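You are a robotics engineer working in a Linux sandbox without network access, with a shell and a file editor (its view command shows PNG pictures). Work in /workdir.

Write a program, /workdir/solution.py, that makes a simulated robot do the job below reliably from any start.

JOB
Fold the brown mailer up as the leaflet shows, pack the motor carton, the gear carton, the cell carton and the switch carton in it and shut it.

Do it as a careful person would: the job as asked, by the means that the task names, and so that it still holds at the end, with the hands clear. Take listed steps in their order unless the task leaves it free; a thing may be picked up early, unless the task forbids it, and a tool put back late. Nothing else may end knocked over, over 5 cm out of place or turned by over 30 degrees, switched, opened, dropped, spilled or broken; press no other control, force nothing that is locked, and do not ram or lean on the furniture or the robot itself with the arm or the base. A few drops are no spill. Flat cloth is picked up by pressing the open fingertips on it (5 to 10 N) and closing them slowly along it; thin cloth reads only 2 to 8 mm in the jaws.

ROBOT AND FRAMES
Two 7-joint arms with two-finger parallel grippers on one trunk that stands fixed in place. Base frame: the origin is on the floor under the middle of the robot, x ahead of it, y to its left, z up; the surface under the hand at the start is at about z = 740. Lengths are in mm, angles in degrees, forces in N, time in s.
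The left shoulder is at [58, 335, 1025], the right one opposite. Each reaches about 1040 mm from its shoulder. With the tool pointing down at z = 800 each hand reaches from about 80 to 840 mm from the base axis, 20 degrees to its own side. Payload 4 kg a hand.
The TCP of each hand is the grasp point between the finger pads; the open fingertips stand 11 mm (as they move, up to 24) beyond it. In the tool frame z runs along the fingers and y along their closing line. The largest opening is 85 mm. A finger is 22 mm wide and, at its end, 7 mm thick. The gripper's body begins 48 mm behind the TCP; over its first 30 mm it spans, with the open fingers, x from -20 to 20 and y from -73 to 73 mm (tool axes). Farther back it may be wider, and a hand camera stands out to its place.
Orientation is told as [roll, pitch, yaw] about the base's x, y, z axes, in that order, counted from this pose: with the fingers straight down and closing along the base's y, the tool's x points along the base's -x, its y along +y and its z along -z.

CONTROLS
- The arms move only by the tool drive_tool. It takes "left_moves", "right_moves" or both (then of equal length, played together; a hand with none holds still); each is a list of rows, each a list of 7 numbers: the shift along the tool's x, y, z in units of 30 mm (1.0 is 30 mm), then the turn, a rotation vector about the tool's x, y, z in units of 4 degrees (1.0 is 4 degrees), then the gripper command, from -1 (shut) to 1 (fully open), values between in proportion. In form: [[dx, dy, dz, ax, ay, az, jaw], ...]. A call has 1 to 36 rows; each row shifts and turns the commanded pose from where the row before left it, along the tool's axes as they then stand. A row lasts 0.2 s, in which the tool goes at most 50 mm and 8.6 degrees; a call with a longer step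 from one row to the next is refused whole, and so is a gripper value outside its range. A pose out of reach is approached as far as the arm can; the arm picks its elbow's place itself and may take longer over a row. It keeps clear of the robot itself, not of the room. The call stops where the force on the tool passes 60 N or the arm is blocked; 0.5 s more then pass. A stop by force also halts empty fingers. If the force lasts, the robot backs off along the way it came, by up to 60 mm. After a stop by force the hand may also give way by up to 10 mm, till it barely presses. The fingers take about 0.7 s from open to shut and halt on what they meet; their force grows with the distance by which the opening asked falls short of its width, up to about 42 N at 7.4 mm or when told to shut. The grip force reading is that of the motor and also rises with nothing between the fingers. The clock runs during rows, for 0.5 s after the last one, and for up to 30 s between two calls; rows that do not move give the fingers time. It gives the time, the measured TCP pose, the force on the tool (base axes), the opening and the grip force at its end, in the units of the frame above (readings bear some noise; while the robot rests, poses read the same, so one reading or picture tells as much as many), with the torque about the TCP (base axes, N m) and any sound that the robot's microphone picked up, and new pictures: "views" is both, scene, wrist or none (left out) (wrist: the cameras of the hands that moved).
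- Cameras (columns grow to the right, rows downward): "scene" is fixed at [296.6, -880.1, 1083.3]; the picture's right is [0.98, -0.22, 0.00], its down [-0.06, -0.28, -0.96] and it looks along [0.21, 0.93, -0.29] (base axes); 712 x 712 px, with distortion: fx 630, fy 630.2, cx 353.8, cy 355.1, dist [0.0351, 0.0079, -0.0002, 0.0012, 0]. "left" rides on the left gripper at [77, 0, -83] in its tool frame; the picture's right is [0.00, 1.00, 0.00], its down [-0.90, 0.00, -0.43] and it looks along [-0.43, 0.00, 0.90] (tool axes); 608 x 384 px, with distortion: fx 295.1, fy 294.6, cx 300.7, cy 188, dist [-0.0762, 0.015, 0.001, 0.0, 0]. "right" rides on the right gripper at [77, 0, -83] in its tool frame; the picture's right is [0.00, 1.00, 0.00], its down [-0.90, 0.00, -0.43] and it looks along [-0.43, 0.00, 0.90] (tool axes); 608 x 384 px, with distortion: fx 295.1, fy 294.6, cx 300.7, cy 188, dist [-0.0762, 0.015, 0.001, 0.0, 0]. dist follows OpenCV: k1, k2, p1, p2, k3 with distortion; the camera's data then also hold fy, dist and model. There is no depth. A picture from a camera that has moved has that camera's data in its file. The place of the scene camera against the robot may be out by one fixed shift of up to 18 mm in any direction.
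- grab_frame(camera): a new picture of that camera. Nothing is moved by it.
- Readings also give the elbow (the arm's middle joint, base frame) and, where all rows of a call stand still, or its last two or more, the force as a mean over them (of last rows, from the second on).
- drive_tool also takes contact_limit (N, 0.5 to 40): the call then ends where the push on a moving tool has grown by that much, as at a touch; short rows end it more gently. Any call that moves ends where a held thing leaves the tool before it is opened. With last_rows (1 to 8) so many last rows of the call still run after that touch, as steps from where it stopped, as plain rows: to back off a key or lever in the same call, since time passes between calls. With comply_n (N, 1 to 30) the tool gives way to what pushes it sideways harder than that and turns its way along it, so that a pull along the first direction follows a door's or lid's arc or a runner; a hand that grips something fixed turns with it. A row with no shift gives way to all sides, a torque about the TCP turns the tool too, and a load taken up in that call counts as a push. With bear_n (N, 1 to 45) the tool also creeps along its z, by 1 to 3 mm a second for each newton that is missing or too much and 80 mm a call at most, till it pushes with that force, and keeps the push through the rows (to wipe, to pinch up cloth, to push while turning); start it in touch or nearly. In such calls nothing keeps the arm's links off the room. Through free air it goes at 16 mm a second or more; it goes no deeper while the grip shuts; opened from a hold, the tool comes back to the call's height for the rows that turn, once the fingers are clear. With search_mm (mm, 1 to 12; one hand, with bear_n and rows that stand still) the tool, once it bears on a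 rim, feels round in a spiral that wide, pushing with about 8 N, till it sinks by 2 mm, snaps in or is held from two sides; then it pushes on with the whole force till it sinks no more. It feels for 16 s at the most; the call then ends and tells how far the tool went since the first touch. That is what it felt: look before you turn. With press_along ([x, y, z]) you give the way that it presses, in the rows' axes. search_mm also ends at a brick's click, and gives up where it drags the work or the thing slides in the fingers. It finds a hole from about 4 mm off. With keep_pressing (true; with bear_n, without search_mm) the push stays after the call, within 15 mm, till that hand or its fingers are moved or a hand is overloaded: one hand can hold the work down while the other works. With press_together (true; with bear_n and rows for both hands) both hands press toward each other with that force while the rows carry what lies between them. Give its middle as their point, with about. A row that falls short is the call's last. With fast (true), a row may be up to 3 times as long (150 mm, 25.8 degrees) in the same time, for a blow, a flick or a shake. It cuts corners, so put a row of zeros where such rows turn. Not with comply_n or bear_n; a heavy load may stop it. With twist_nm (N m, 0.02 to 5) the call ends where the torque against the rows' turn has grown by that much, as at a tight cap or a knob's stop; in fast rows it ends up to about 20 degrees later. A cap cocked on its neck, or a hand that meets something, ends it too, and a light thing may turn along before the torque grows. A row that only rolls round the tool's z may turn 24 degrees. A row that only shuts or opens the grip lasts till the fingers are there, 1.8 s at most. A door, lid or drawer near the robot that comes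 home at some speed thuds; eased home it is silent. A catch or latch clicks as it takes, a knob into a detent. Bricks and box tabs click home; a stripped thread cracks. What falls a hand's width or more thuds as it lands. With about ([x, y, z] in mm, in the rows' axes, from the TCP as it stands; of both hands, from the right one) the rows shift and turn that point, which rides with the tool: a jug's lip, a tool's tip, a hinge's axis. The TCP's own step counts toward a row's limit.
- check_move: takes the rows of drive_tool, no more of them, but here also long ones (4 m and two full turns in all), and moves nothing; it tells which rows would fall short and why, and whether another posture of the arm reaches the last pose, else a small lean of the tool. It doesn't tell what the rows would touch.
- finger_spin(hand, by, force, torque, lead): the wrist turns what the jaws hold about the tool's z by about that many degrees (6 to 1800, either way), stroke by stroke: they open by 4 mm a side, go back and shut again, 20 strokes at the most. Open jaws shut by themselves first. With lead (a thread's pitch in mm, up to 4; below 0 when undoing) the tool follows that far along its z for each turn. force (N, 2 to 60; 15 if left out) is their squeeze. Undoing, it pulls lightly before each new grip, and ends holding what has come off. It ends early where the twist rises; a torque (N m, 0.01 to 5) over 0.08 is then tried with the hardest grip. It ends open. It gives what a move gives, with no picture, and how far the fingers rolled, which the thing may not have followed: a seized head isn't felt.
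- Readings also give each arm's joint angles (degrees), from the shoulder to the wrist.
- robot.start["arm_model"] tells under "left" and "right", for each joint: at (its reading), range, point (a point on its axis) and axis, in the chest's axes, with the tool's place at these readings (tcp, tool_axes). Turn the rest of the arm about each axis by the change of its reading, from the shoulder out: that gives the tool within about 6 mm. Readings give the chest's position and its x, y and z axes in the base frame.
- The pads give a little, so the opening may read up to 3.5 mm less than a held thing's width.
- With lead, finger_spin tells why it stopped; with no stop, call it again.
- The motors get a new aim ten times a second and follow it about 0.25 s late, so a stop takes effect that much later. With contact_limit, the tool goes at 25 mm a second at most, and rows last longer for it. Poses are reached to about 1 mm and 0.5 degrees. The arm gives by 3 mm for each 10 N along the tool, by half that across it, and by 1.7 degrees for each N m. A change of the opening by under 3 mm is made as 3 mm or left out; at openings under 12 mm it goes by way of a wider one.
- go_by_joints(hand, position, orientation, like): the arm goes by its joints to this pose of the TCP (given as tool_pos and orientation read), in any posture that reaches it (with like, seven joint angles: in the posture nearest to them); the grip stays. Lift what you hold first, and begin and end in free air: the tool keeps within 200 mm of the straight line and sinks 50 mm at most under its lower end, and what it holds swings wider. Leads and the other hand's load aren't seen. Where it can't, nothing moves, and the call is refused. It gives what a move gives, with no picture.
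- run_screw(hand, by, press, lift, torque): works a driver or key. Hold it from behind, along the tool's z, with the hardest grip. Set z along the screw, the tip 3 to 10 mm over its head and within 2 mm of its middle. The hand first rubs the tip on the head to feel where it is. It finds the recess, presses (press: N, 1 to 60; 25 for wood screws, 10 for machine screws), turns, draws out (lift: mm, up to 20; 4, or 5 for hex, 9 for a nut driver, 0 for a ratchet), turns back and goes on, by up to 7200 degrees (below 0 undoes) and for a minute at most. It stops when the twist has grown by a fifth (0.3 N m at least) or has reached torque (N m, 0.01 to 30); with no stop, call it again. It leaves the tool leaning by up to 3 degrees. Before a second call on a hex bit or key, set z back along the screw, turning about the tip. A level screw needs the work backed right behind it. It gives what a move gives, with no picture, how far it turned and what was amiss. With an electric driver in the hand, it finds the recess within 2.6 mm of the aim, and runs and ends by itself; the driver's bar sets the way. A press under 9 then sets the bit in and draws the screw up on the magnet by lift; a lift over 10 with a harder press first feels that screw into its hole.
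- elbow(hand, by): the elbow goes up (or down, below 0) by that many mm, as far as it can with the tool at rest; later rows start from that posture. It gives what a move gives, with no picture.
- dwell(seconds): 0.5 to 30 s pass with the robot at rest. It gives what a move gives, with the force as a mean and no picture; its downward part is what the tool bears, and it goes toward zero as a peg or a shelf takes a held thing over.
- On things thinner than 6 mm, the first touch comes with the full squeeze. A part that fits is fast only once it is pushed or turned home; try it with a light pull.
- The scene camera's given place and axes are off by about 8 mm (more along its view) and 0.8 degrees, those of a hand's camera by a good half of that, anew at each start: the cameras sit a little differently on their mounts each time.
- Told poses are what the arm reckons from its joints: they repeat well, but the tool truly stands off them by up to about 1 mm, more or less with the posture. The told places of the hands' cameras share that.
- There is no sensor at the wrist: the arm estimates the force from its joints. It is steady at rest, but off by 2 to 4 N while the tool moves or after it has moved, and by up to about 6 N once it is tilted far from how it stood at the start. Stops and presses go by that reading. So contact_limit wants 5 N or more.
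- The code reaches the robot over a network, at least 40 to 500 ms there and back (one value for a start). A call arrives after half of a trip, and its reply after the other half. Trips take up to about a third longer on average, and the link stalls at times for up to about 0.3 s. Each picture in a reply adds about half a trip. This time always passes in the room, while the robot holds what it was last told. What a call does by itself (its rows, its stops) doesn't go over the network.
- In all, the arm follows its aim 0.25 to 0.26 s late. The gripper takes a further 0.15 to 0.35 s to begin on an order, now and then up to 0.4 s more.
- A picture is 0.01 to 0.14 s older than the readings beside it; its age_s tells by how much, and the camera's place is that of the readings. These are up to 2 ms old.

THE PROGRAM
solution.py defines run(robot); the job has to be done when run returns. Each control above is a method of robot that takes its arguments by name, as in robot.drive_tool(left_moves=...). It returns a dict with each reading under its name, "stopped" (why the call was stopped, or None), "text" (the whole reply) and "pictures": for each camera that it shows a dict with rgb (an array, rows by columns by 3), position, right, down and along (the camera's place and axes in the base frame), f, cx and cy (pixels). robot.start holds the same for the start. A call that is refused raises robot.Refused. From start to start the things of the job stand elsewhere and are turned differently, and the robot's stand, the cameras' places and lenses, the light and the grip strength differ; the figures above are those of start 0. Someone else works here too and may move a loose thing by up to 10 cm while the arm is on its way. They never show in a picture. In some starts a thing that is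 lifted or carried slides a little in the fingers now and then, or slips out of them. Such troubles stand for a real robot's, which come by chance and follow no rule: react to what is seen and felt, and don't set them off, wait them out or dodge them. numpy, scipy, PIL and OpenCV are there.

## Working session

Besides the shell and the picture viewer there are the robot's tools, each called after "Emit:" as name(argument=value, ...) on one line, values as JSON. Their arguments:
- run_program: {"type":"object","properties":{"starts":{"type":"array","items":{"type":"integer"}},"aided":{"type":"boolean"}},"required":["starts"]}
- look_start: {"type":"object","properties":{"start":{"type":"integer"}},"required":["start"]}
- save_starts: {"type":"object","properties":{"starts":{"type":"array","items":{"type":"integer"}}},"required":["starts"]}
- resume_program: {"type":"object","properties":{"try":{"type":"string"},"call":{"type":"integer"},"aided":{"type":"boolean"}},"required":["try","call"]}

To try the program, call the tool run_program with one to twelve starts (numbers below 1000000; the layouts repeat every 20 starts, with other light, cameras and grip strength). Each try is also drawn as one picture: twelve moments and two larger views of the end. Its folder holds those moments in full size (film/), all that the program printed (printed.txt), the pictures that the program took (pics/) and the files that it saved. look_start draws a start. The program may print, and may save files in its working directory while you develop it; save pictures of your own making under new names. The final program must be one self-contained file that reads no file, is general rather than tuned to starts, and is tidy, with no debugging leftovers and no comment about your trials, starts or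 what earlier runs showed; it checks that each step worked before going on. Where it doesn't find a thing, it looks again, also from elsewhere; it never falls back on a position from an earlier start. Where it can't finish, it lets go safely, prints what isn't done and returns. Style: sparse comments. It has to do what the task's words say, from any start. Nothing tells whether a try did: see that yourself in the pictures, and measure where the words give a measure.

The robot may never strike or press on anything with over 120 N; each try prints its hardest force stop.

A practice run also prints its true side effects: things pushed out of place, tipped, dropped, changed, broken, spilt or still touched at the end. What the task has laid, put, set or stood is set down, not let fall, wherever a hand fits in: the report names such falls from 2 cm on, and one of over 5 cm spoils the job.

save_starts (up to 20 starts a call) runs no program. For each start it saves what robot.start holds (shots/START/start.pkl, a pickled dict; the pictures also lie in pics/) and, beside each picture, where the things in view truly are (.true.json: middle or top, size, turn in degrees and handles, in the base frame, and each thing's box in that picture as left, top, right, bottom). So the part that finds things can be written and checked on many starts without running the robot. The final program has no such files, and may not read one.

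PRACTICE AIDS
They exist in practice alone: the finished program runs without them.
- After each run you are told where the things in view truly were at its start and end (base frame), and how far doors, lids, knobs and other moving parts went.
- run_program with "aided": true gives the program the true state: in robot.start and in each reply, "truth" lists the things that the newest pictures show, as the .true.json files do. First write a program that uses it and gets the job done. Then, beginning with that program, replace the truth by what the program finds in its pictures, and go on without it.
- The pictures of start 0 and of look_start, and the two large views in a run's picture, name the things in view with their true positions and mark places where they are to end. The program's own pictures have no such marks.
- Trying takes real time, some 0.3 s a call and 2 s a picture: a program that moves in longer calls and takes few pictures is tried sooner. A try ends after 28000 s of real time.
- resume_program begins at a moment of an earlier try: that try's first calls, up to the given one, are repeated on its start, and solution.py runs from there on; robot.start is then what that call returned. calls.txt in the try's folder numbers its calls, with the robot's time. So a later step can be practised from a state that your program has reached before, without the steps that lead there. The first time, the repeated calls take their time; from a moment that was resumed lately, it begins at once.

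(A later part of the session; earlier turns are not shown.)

View /workdir/w/m.png

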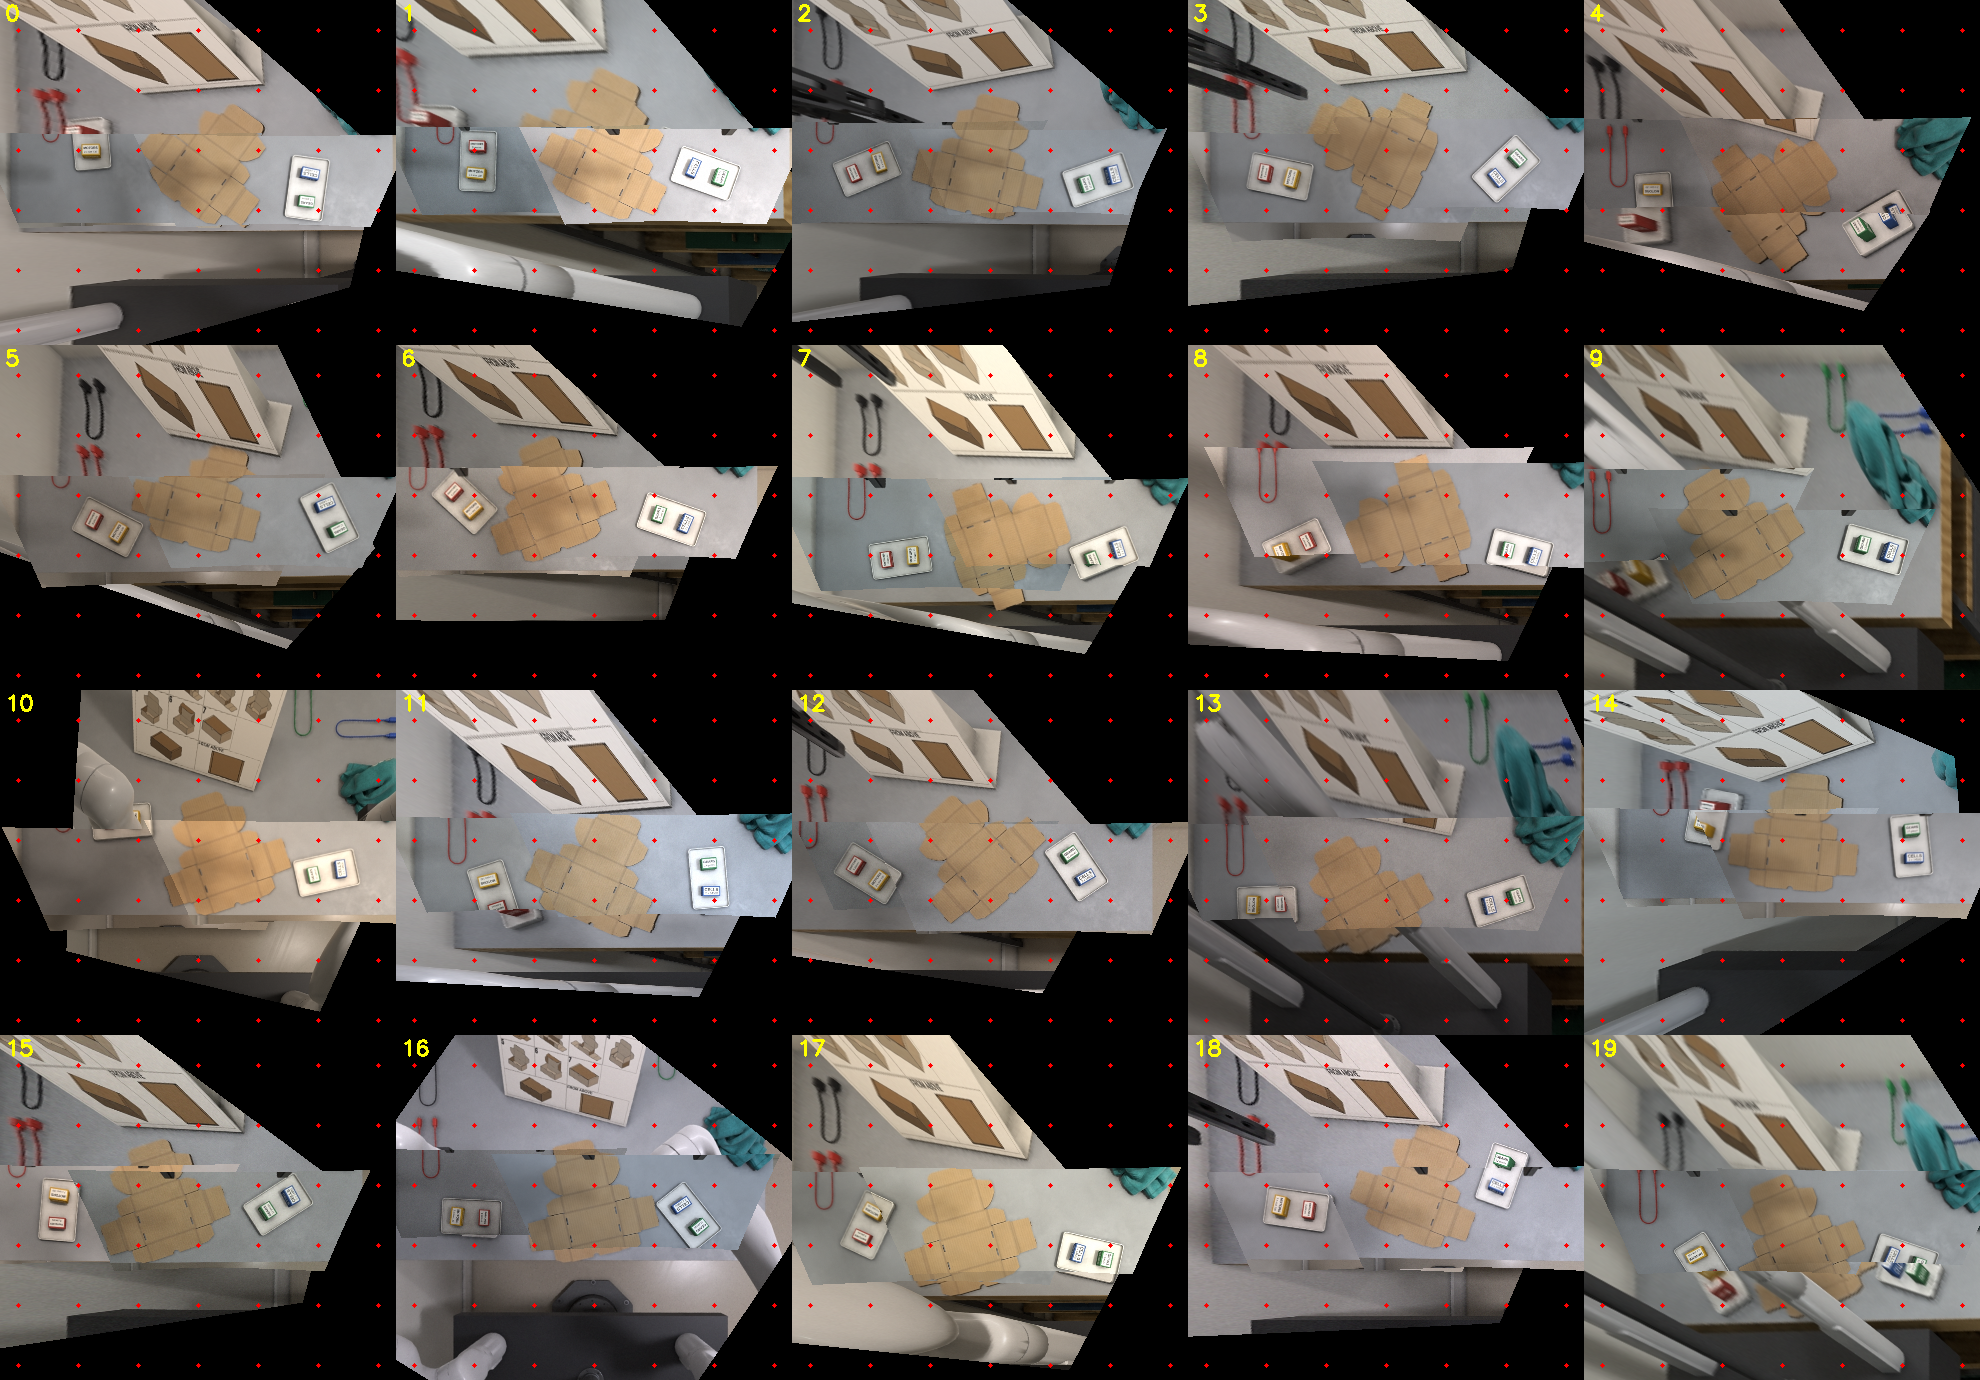

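```bash
cd /workdir; ls; cat lib.py; cat solution.py | tail -60; ls runs start0 start0/pics
```

```text
lib.py
mont.py
pics
runs
shots
solution.py
start0
w
import numpy as np, cv2, json
from scipy.spatial.transform import Rotation as Rot, Slerp
from PIL import Image
np.set_printoptions(precision=1, suppress=True, linewidth=200)
R0 = np.diag([-1.0, 1.0, -1.0])
def A(*v): return np.array(v, float)
def rx(a): return Rot.from_euler('x', a, degrees=True).as_matrix()
def ry(a): return Rot.from_euler('y', a, degrees=True).as_matrix()
def rz(a): return Rot.from_euler('z', a, degrees=True).as_matrix()
def ori2R(o): return Rot.from_euler('xyz', o, degrees=True).as_matrix() @ R0
def R2ori(R): return Rot.from_matrix(R @ R0.T).as_euler('xyz', degrees=True)
class Bot:
    def __init__(s, robot):
        s.r = robot; s.last = robot.start
        s.p = {}; s.R = {}; s.g = {}; s.T = {}; s.n = 0
        s.sync(); s.note(s.last)
        for h in ('left', 'right'):
            s.g[h] = float(np.clip(s.last[h + '_grip_width'] / 42.5 - 1, -1, 1))
    def note(s, r):
        t = r.get('truth')
        if t:
            for x in (t['things'] if isinstance(t, dict) else t): s.T[x['name'].replace('brown mailer ', '')] = x
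    def sync(s, hs=('left', 'right')):
        for h in hs:
            s.p[h] = np.array(s.last[h + '_tool_pos'], float); s.R[h] = ori2R(s.last[h + '_orientation'])
    def rows(s, h, way, v=40, w=8):
        p, R, g = s.p[h], s.R[h], s.g[h]; out = []
        for (q, Q, G) in way:
            q = p if q is None else np.array(q, float); Q = R if Q is None else Q; G = g if G is None else G / 42.5 - 1
            rv = Rot.from_matrix(R.T @ Q).as_rotvec(degrees=True)
            n = max(1, int(np.ceil(max(np.linalg.norm(q - p) / v, np.linalg.norm(rv) / w))))
            d = (q - p) / n; dR = Rot.from_rotvec(rv / n, degrees=True).as_matrix()
            for i in range(n):
                out.append(list(R.T @ d / 30) + list(rv / n / 4) + [float(np.clip(G, -1, 1))]); R = R @ dR
            p, R, g = q, Q, G
        s.g[h] = g; s.p[h] = p; s.R[h] = R
        return out
    def go(s, h, way, v=40, w=8, **k):
        rows = s.rows(h, way, v, w)
        for i in range(0, len(rows), 36):
            s.last = s.r.drive_tool(**{h + '_moves': [[float(x) for x in r] for r in rows[i:i + 36]]}, **k)
            if s.last['stopped']: print('STOP', s.last['stopped'][:90]); break
        if s.last['stopped'] or 'bear_n' in k: s.sync([h])
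        return s.last
    def show(s, h, tag=''):
        r = s.last
        print(tag, h, 't', r['clock'], 'cmd', s.p[h], 'at', r[h + '_tool_pos'], r[h + '_orientation'], 'F', r[h + '_ft_force'], 'w', r[h + '_grip_width'])
    def snap(s, cam, name):
        r = s.r.grab_frame(camera=cam); P = r['pictures'][cam]; s.note(r)
        Image.fromarray(P['rgb']).save(name + '.png')
        json.dump({k: (v.tolist() if hasattr(v, 'tolist') else v) for k, v in P.items() if k != 'rgb'}, open(name + '.json', 'w'))
        return r
    def state(s, tag=''):
        m = s.T['brown mailer']
        print(tag, m['centre'], m['yaw'], m['tilt'], {''.join(w[0] for w in k.split()): v['now'] for k, v in s.T.items() if abs(v.get('now', 0)) >= 1})
            for i in range(n):
                out.append(list(R.T @ d / 30) + list(rv / n / 4) + [float(np.clip(G, -1, 1))]); R = R @ dR
            p, R, g = q, Q, G
        s.g[h] = g; s.p[h] = p; s.R[h] = R
        return out
    def go(s, h, way, v=40, w=8, **k):
        rows = s.rows(h, way, v, w)
        for i in range(0, len(rows), 36):
            s.last = s.r.drive_tool(**{h + '_moves': [[float(x) for x in r] for r in rows[i:i + 36]]}, **k)
            if s.last['stopped']: print('STOP', s.last['stopped'][:90]); break
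        if s.last['stopped'] or 'bear_n' in k: s.sync([h])
        return s.last
    def show(s, h, tag=''):
        r = s.last
        print(tag, h, 't', r['clock'], 'cmd', s.p[h], 'at', r[h + '_tool_pos'], r[h + '_orientation'], 'F', r[h + '_ft_force'], 'w', r[h + '_grip_width'])
    def snap(s, cam, name):
        r = s.r.grab_frame(camera=cam); P = r['pictures'][cam]; s.note(r)
        Image.fromarray(P['rgb']).save(name + '.png')
        json.dump({k: (v.tolist() if hasattr(v, 'tolist') else v) for k, v in P.items() if k != 'rgb'}, open(name + '.json', 'w'))
        return r
    def state(s, tag=''):
        m = s.T['brown mailer']
        print(tag, m['centre'], m['yaw'], m['tilt'], {''.join(w[0] for w in k.split()): v['now'] for k, v in s.T.items() if abs(v.get('now', 0)) >= 1})
import time
def run(robot):
    t0 = time.time()
    b = Bot(robot)
    C = A(495, -36, 740); M = rz(-95); Y = rz(-5); W = lambda u, v, z: C + M @ A(u, v, z)
    off = A(-11, 0, 24); U = 25
    R = Y @ ry(-30) @ R0
    b.go('right', [(W(U, -130, 60) - R @ off, R, 0), (W(U, -130, -20) - R @ off, R, 0), (W(U, -106, -20) - R @ off, R, 0)], v=25)
    b.go('right', [(W(U, v, z) - R @ off, R, 0) for v, z in [(-105, -5), (-102, 4), (-98, 12), (-88, 25), (-72, 35), (-62, 38), (-110, 30), (-130, 60)]], v=10)
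    b.go('left', [(b.p['left'] + A(0, 0, 30), None, None)])
    b.sync(); b.go('left', [(b.p['left'] + A(0, 250, 150), R0, None)])
    b.snap('right', 'a'); b.state()
    m = b.T['brown mailer']; C = A(*m['centre'][:2], 740); M = rz(m['yaw']); Y = rz(m['yaw'] + 90)
    def pose(a, r):
        t = np.radians(a)
        return W(30, -56.5 - r * np.cos(t), 1.5 + r * np.sin(t)), Y @ ry(a - 90) @ rz(-90) @ R0
    a = b.T['front wall']['now']
    b.go('right', [(*pose(a, 100), 24), (*pose(a, 57), 24)]); b.show('right')
    b.go('right', [(None, None, 0)]); b.show('right')
    def to(x, n=None):
        nonlocal a
        way = [(*pose(y, 57), 0) for y in np.linspace(a, x, 2 + int(abs(x - a) / 8.1))[1:]]; a = x
        return way
    def free(tag, x):
        b.go('right', to(x) + [(None, None, 60)] * 4, w=8.5)
        b.snap('right', 'c'); b.state(tag); b.go('right', [(None, None, 0)])
    b.go('right', to(125), w=8.5); b.snap('right', 'c'); b.state('held'); b.show('right')
    free('quick', 68)
    b.go('right', to(125), w=8.5); robot.dwell(seconds=10); b.snap('right', 'c'); b.state('held')
    free('10 s', 75)
    b.go('right', to(125) + to(80) + to(125) + to(80) + to(125), w=8.5); b.snap('right', 'c'); b.state('held')
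    free('3 cycles', 78)
    b.go('right', to(125), w=8.5); robot.dwell(seconds=20); b.snap('right', 'c'); b.state('held')
    free('20 s', 85)
    robot.dwell(seconds=0.5)
    b.go('right', [(None, None, 60)] * 4); robot.dwell(seconds=20); b.snap('right', 'c'); b.state('free 20 s')
    print(time.time() - t0)
runs:
002_start0
003_start14
004_start14
005_start14
006_start14
007_start14
008_start14
009_start14
010_start14
011_start14
012_start14
013_start14

start0:
pics

start0/pics:
000_left.json
000_left.png
000_right.json
000_right.png
000_scene.json
000_scene.png
```

```bash
cd /workdir; cat mont.py; cat w/rect.py; cat w/geo.py; ls w; ls shots/14 shots/14/pics; cat shots/14/pics/*scene*.true.json | head -150
```

```text
import sys,glob,os
from PIL import Image,ImageDraw
# usage: mont.py run cols [crop l,t,r,b|-] [scale] names...
run=sorted(glob.glob(f'runs/{sys.argv[1]}*'))[-1]; cols=int(sys.argv[2]); crop=sys.argv[3]; sc=float(sys.argv[4]); ims=[]
for n in sys.argv[5:]:
    for f in sorted(glob.glob(f'{run}/{n}.png')):
        im=Image.open(f).convert('RGB')
        if crop!='-' and im.size[1]!=384: im=im.crop(tuple(map(int,crop.split(','))))
        s=sc if im.size[1]!=384 or crop=='-' else 1
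        im=im.resize((int(im.size[0]*s),int(im.size[1]*s)),Image.LANCZOS); ImageDraw.Draw(im).text((3,3),os.path.basename(f)[:-4],fill=(255,255,0)); ims.append(im)
w=max(i.size[0] for i in ims);h=max(i.size[1] for i in ims)
W=Image.new('RGB',(w*min(cols,len(ims)),h*((len(ims)+cols-1)//cols)))
for k,i in enumerate(ims): W.paste(i,((k%cols)*w,(k//cols)*h))
W.save('w/m.png'); print(run,len(ims),W.size)
import json,numpy as np,cv2
from PIL import Image
def proj(P,X):
    d=X-np.array(P['position']); x=d@np.array(P['right']); y=d@np.array(P['down']); z=d@np.array(P['along'])
    x=x/z;y=y/z;k1,k2,p1,p2,k3=P['dist'];r=x*x+y*y;s=1+k1*r+k2*r*r+k3*r**3
    return np.stack([P['f']*(x*s+2*p1*x*y+p2*(r+2*x*x))+P['cx'],P['fy']*(y*s+p1*(r+2*y*y)+2*p2*x*y)+P['cy']],-1)
if __name__=='__main__':
  outs=[]
  for n in ['a2','a0']:
    P=json.load(open(f'runs/002_start0/{n}.json')); im=np.array(Image.open(f'runs/002_start0/{n}.png'))
    a=np.radians(-125.7);s=3.0
    u,v=np.meshgrid(np.arange(-220,220,1/s),np.arange(300,-130,-1/s))
    X=np.stack([524+u*np.cos(a)-v*np.sin(a),-4+u*np.sin(a)+v*np.cos(a),743+0*u],-1)
    q=proj(P,X).astype(np.float32)
    o=cv2.remap(im,q[...,0],q[...,1],cv2.INTER_CUBIC)
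    for x in range(-200,201,20):
        for y in range(-120,300,20):
            cv2.circle(o,(int((x+220)*s),int((300-y)*s)),2 if x%100 or y%100 else 4,(0,0,255),-1)
    Image.fromarray(o).save(f'w/rect_{n}.png')
import json,numpy as np,collections,glob
acc=collections.defaultdict(lambda: collections.defaultdict(list))
for i in range(20):
    T={}
    for c in ['scene','left','right']:
        for t in json.load(open(f'shots/{i}/pics/000_{c}.true.json'))['things']: T[t['name']]=t
    m=T['brown mailer']; c=np.array(m['centre']); 
    # refine yaw from left/right pivots
    a=np.radians(m['yaw'])
    if 'brown mailer right inner wall' in T and 'brown mailer left inner wall' in T:
        d=np.array(T['brown mailer right inner wall']['pivot'])-np.array(T['brown mailer left inner wall']['pivot']); a=np.arctan2(d[1],d[0])
    R=np.array([[np.cos(a),np.sin(a),0],[-np.sin(a),np.cos(a),0],[0,0,1]])
    for n,t in T.items():
        if not n.startswith('brown'): 
            if 'leaf' in n: print(i,t, 'mailer',c,m['yaw'])
            continue
        for k in ['centre','pivot','top']:
            if k in t: acc[n][k].append(R@(np.array(t[k])-c))
        if 'handles' in t: acc[n]['h'].append(R@(np.array(t['handles'][0])-c))
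        if 'axis' in t: acc[n]['axis'].append(R@np.array(t['axis']))
np.set_printoptions(precision=1,suppress=True)
for n in sorted(acc):
    print(n,{k:(np.mean(v,0).round(1).tolist(),len(v)) for k,v in acc[n].items()})
geo.py
leaf.png
m.png
rect.py
rect_a0.png
rect_a2.png
scenes.png
top.py
shots/14:
pics
start.pkl

shots/14/pics:
000_left.json
000_left.png
000_left.true.json
000_right.json
000_right.png
000_right.true.json
000_scene.json
000_scene.png
000_scene.true.json
{"time_s": 0.0, "things": [{"name": "brown mailer", "centre": [558.0, -33.0, 741.0], "size": [176.0, 113.0, 3.0], "yaw": -95.0, "tilt": 0, "foot_top_z": [740.0, 743.0], "box": [284, 380, 377, 432]}, {"name": "motor carton", "centre": [634.0, 253.0, 755.0], "size": [58.0, 36.0, 22.0], "yaw": -105.0, "tilt": 0, "foot_top_z": [744.0, 766.0], "box": [373, 329, 400, 350]}, {"name": "brown mailer inside", "top": [562.0, -33.0, 743.0], "size": [132.0, 86.0], "yaw": -95.0}, {"name": "gear carton", "centre": [632.0, -413.0, 754.0], "size": [48.0, 36.0, 20.0], "yaw": -84.0, "tilt": 0, "foot_top_z": [744.0, 764.0], "box": [352, 530, 393, 578]}, {"name": "cell carton", "centre": [544.0, -423.0, 753.0], "size": [56.0, 32.0, 18.0], "yaw": -88.0, "tilt": 0, "foot_top_z": [744.0, 762.0], "box": [260, 531, 302, 583]}, {"name": "switch carton", "centre": [720.0, 237.0, 753.0], "size": [52.0, 34.0, 18.0], "yaw": -101.0, "tilt": 0, "foot_top_z": [744.0, 762.0], "box": [421, 335, 442, 353]}, {"name": "brown mailer left inner wall", "centre": [573.0, 148.0, 741.0], "handles": [[575.0, 169.0, 741.0]], "moves": "turns", "axis": [1.0, -0.08, 0.0], "pivot": [571.0, 120.0, 741.0], "now": 0.0, "shut_open": [90.0, 0.0], "box": [320, 356, 381, 370]}, {"name": "brown mailer left wall top", "centre": [571.0, 116.0, 741.0], "moves": "turns",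 "axis": [1.0, -0.08, 0.0], "pivot": [570.0, 113.0, 741.0], "now": 0.0, "shut_open": [90.0, 0.0], "box": [319, 367, 380, 372]}, {"name": "brown mailer left front ear", "centre": [483.0, 84.0, 741.0], "handles": [[489.0, 103.0, 741.0]], "moves": "turns", "axis": [1.0, -0.08, 0.0], "pivot": [479.0, 59.0, 741.0], "now": -0.0, "shut_open": [90.0, 0.0], "box": [278, 369, 314, 381]}, {"name": "brown mailer left outer wall", "centre": [568.0, 84.0, 741.0], "moves": "turns", "axis": [1.0, -0.08, 0.0], "pivot": [565.0, 55.0, 741.0], "now": -0.0, "shut_open": [90.0, 0.0], "box": [310, 368, 382, 385]}, {"name": "brown mailer right inner wall", "centre": [543.0, -214.0, 741.0], "handles": [[541.0, -235.0, 741.0]], "moves": "turns", "axis": [-1.0, 0.08, 0.0], "pivot": [545.0, -185.0, 741.0], "now": 0.0, "shut_open": [90.0, 0.0], "box": [265, 447, 353, 477]}, {"name": "brown mailer right wall top", "centre": [545.0, -182.0, 741.0], "moves": "turns", "axis": [-1.0, 0.08, 0.0], "pivot": [546.0, -179.0, 741.0], "now": 0.0, "shut_open": [90.0, 0.0], "box": [274, 444, 354, 454]}, {"name": "brown mailer left back ear", "centre": [651.0, 70.0, 741.0], "handles": [[649.0, 89.0, 741.0]], "moves": "turns", "axis": [1.0, -0.08, 0.0], "pivot": [651.0, 45.0, 741.0], "now": 0.0, "shut_open": [90.0, 0.0], "box": [379, 374, 410, 387]}, {"name": "brown mailer right front ear", "centre": [465.0, -135.0, 741.0], "handles": [[467.0, -155.0, 741.0]], "moves": "turns", "axis": [-1.0, 0.08, 0.0], "pivot": [465.0, -110.0, 741.0], "now": -0.0, "shut_open": [90.0, 0.0], "box": [242, 422, 282, 443]}, {"name": "brown mailer right outer wall", "centre": [548.0, -150.0, 741.0], "moves": "turns", "axis": [-1.0, 0.08, 0.0], "pivot": [551.0, -121.0, 741.0], "now": -0.0, "shut_open": [90.0, 0.0], "box": [272, 426, 363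, 452]}, {"name": "white kit tray", "centre": [677.0, 245.0, 745.0], "size": [120.0, 200.0, 10.0], "yaw": -101.0, "tilt": 0, "foot_top_z": [740.0, 750.0], "box": [352, 331, 463, 363]}]}
```

View /workdir/w/leaf.png

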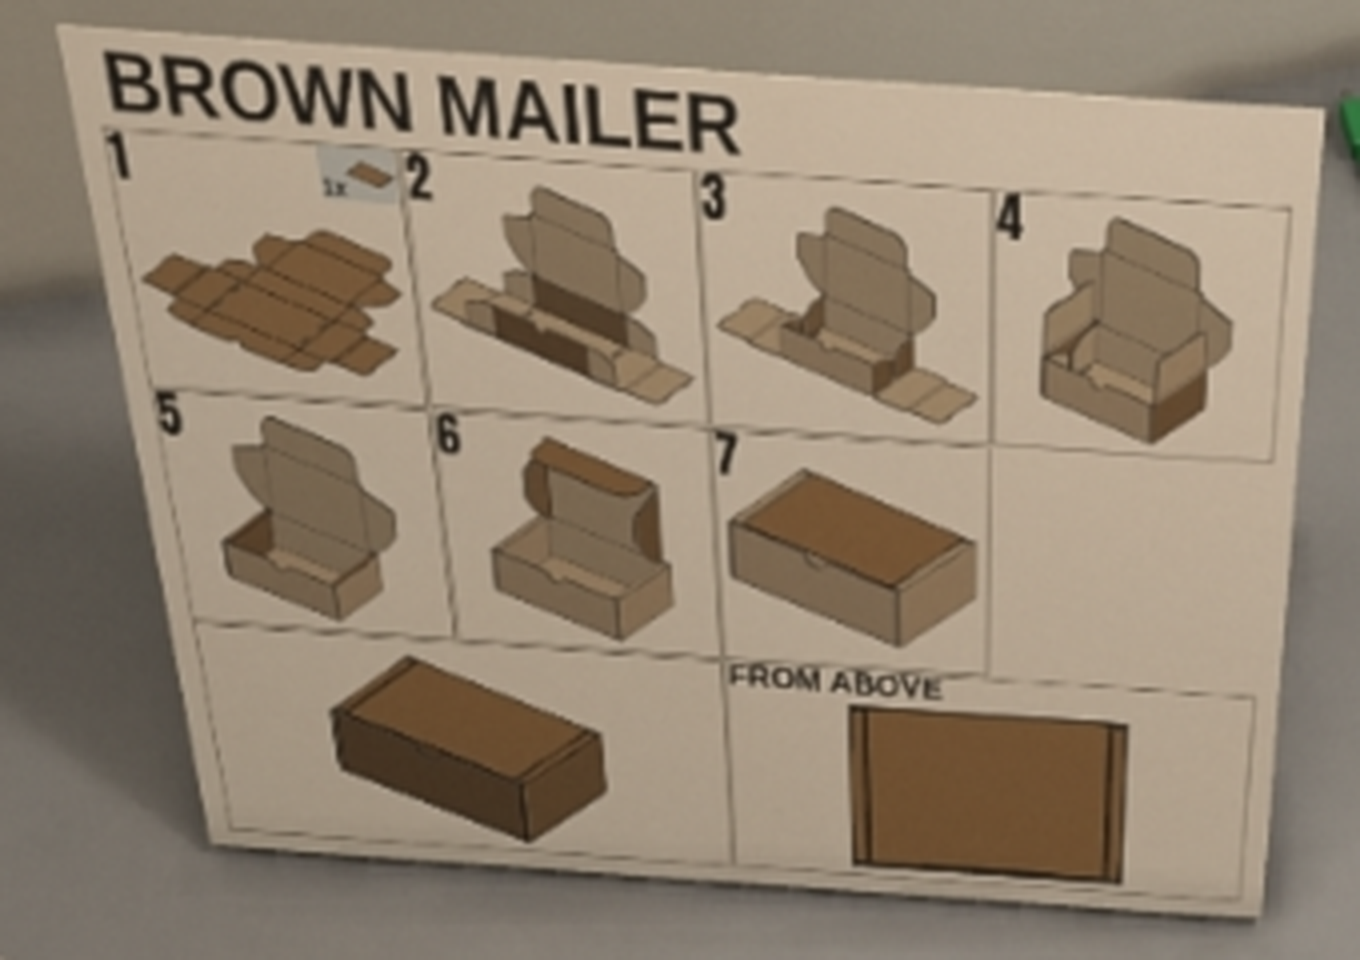

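View /workdir/start0/pics/000_scene.png

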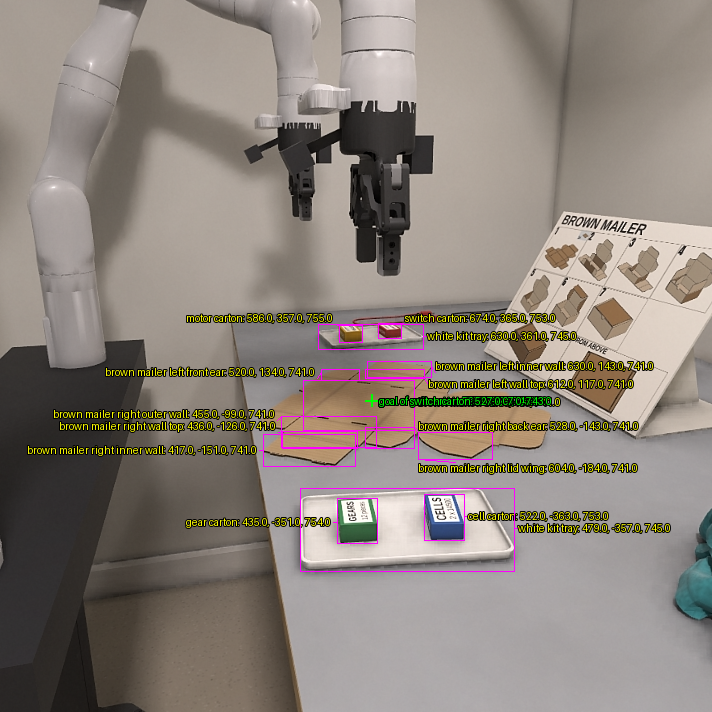

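View /workdir/w/rect_a2.png

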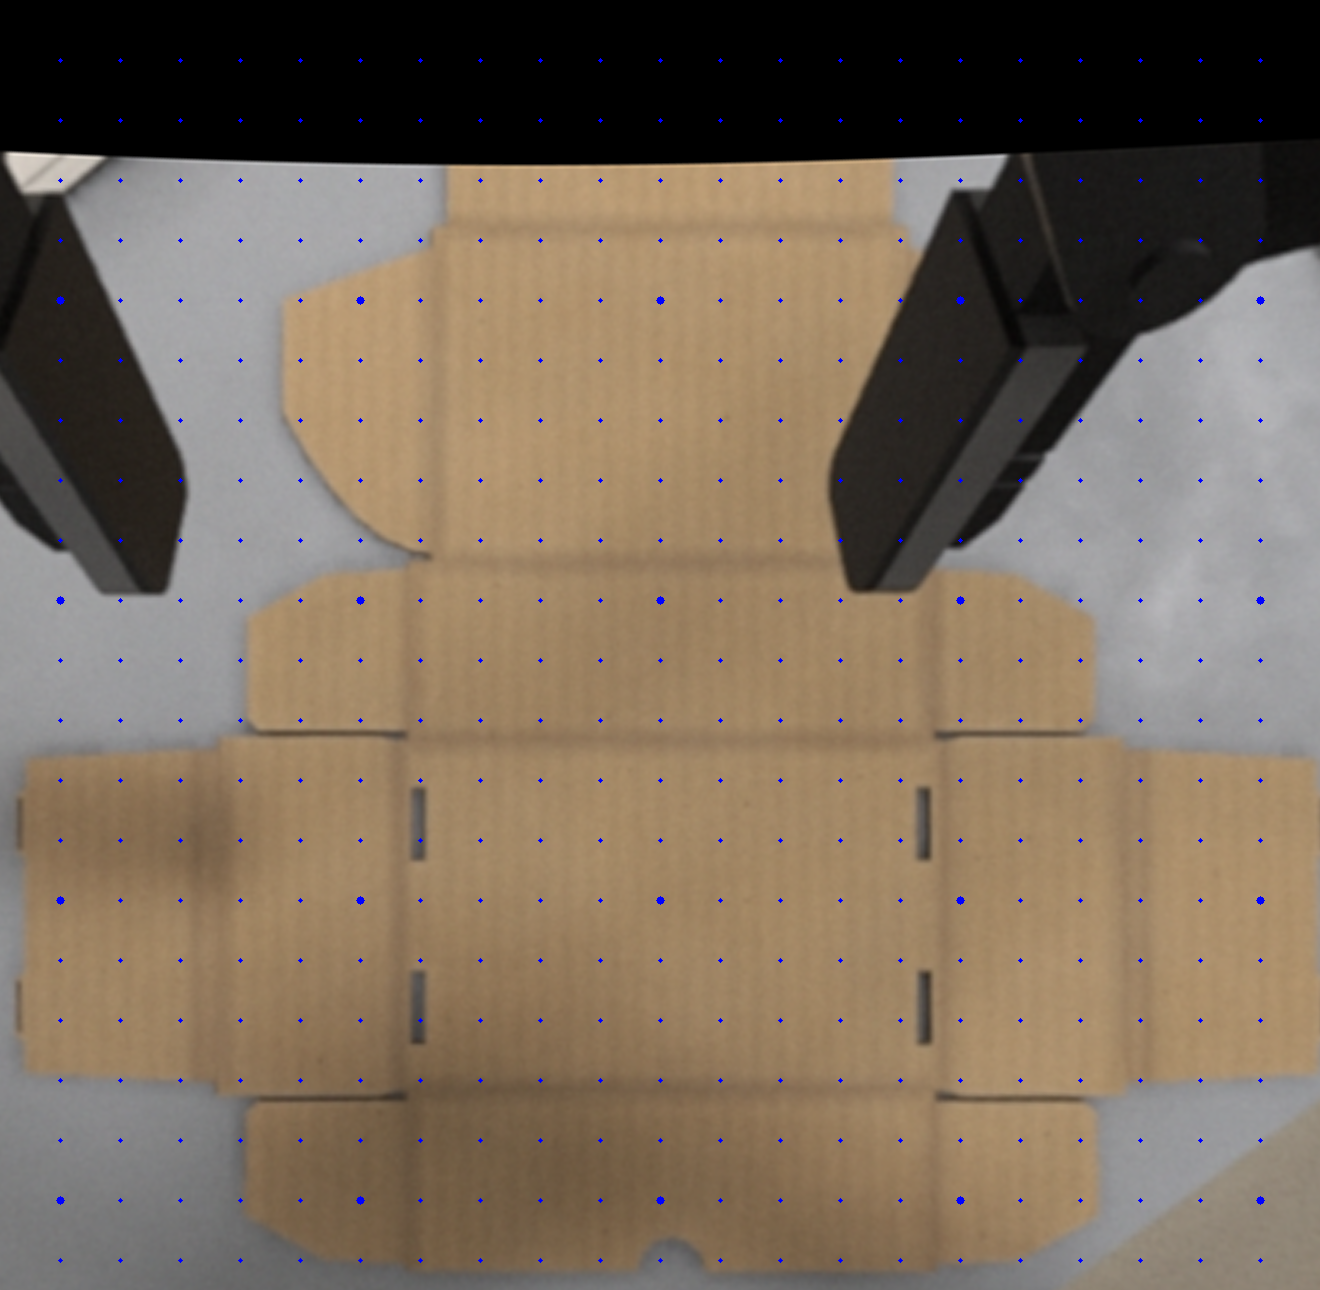

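```bash
cd /workdir; python w/geo.py | tail -20; ls runs/013_start14 runs/013_start14/film runs/012_start14; cat runs/013_start14/calls.txt | tail -30
```

```text
brown mailer {'centre': ([0.0, 0.0, 0.0], 20)}
brown mailer back wall {'centre': ([0.1, 85.8, 0.0], 7), 'pivot': ([0.1, 56.5, 0.0], 7), 'axis': ([1.0, 0.0, 0.0], 7)}
brown mailer front wall {'centre': ([-0.2, -84.9, 0.0], 7), 'pivot': ([-0.1, -56.5, 0.0], 7), 'axis': ([-1.0, -0.0, 0.0], 7)}
brown mailer inside {'top': ([-0.1, 4.1, 2.0], 20)}
brown mailer left back ear {'centre': ([-110.1, 84.1, 0.0], 13), 'pivot': ([-85.2, 86.1, 0.0], 13), 'h': ([-129.7, 80.2, 0.0], 13), 'axis': ([-0.0, 1.0, 0.0], 13)}
brown mailer left front ear {'centre': ([-110.1, -84.1, 0.0], 13), 'pivot': ([-84.9, -86.2, 0.0], 13), 'h': ([-129.6, -80.1, 0.0], 13), 'axis': ([-0.0, 1.0, 0.0], 13)}
brown mailer left inner wall {'centre': ([-181.8, 0.1, 0.0], 15), 'pivot': ([-153.3, 0.1, 0.0], 15), 'h': ([-202.6, 0.1, 0.0], 15), 'axis': ([-0.0, 1.0, 0.0], 15)}
brown mailer left lid wing {'centre': ([-98.6, 170.3, 0.0], 9), 'pivot': ([-77.3, 167.7, 0.0], 9), 'h': ([-118.2, 181.9, 0.0], 9), 'axis': ([-0.0, 1.0, 0.0], 9)}
brown mailer left outer wall {'centre': ([-117.7, 0.1, 0.0], 13), 'pivot': ([-88.3, 0.2, 0.0], 13), 'axis': ([-0.0, 1.0, 0.0], 13)}
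brown mailer left wall top {'centre': ([-149.8, 0.0, 0.0], 14), 'pivot': ([-146.3, 0.1, 0.0], 14), 'axis': ([-0.0, 1.0, 0.0], 14)}
brown mailer lid {'centre': ([-0.1, 169.7, 0.0], 7), 'pivot': ([-0.0, 114.7, 0.0], 7), 'axis': ([1.0, 0.0, 0.0], 7)}
brown mailer right back ear {'centre': ([109.8, 84.3, 0.0], 11), 'pivot': ([84.9, 86.2, 0.0], 11), 'h': ([129.4, 80.1, 0.0], 11), 'axis': ([0.0, -1.0, 0.0], 11)}
brown mailer right front ear {'centre': ([109.5, -84.0, 0.0], 12), 'pivot': ([84.7, -86.2, 0.0], 12), 'h': ([129.3, -80.2, 0.0], 12), 'axis': ([0.0, -1.0, 0.0], 12)}
brown mailer right inner wall {'centre': ([181.5, 0.2, 0.0], 15), 'pivot': ([153.0, 0.0, 0.0], 15), 'h': ([202.3, 0.0, 0.0], 15), 'axis': ([0.0, -1.0, 0.0], 15)}
brown mailer right lid wing {'centre': ([98.7, 170.2, 0.0], 8), 'pivot': ([77.0, 167.8, 0.0], 8), 'h': ([118.5, 182.2, 0.0], 8), 'axis': ([-0.0, -1.0, 0.0], 8)}
brown mailer right outer wall {'centre': ([117.4, 0.1, 0.0], 15), 'pivot': ([88.3, 0.3, 0.0], 15), 'axis': ([0.0, -1.0, 0.0], 15)}
brown mailer right wall top {'centre': ([149.9, 0.2, 0.0], 14), 'pivot': ([146.1, 0.2, 0.0], 14), 'axis': ([0.0, -1.0, 0.0], 14)}
brown mailer tuck flap {'centre': ([-0.5, 249.9, 0.0], 6), 'pivot': ([-0.3, 224.3, 0.0], 6), 'h': ([-0.2, 267.3, 0.0], 6), 'axis': ([1.0, 0.0, 0.0], 6)}
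runs/012_start14:
a.json
a.png
b070.json
b070.png
b090.json
b090.png
b110.json
b110.png
b130.json
b130.png
b150.json
b150.png
c070.json
c070.png
c090.json
c090.png
c110.json
c110.png
c130.json
c130.png
c150.json
c150.png
calls.txt
film
film.png
pics
printed.txt
solution.py

runs/013_start14:
a.json
a.png
c.json
c.png
calls.txt
film
film.png
pics
printed.txt
solution.py

runs/013_start14/film:
00_46s.png
01_51s.png
02_57s.png
03_70s.png
04_75s.png
05_91s.png
06_98s.png
07_105s.png
08_111s.png
09_142s.png
10_165s.png
11_165s.png
36 60.1 s drive_tool
37 60.3 s grab_frame
38 64.3 s drive_tool
39 65.8 s drive_tool
40 70.2 s drive_tool
41 70.4 s grab_frame
42 75.4 s drive_tool
43 75.7 s grab_frame
44 77.9 s drive_tool
45 80.4 s drive_tool
46 91.1 s dwell
47 91.4 s grab_frame
48 95.4 s drive_tool
49 95.6 s grab_frame
50 97.8 s drive_tool
51 104.9 s drive_tool
52 105.1 s grab_frame
53 109.0 s drive_tool
54 109.2 s grab_frame
55 111.3 s drive_tool
56 113.5 s drive_tool
57 134.2 s dwell
58 134.4 s grab_frame
59 137.9 s drive_tool
60 138.1 s grab_frame
61 140.3 s drive_tool
62 141.5 s dwell
63 143.8 s drive_tool
64 164.6 s dwell
65 164.8 s grab_frame
```

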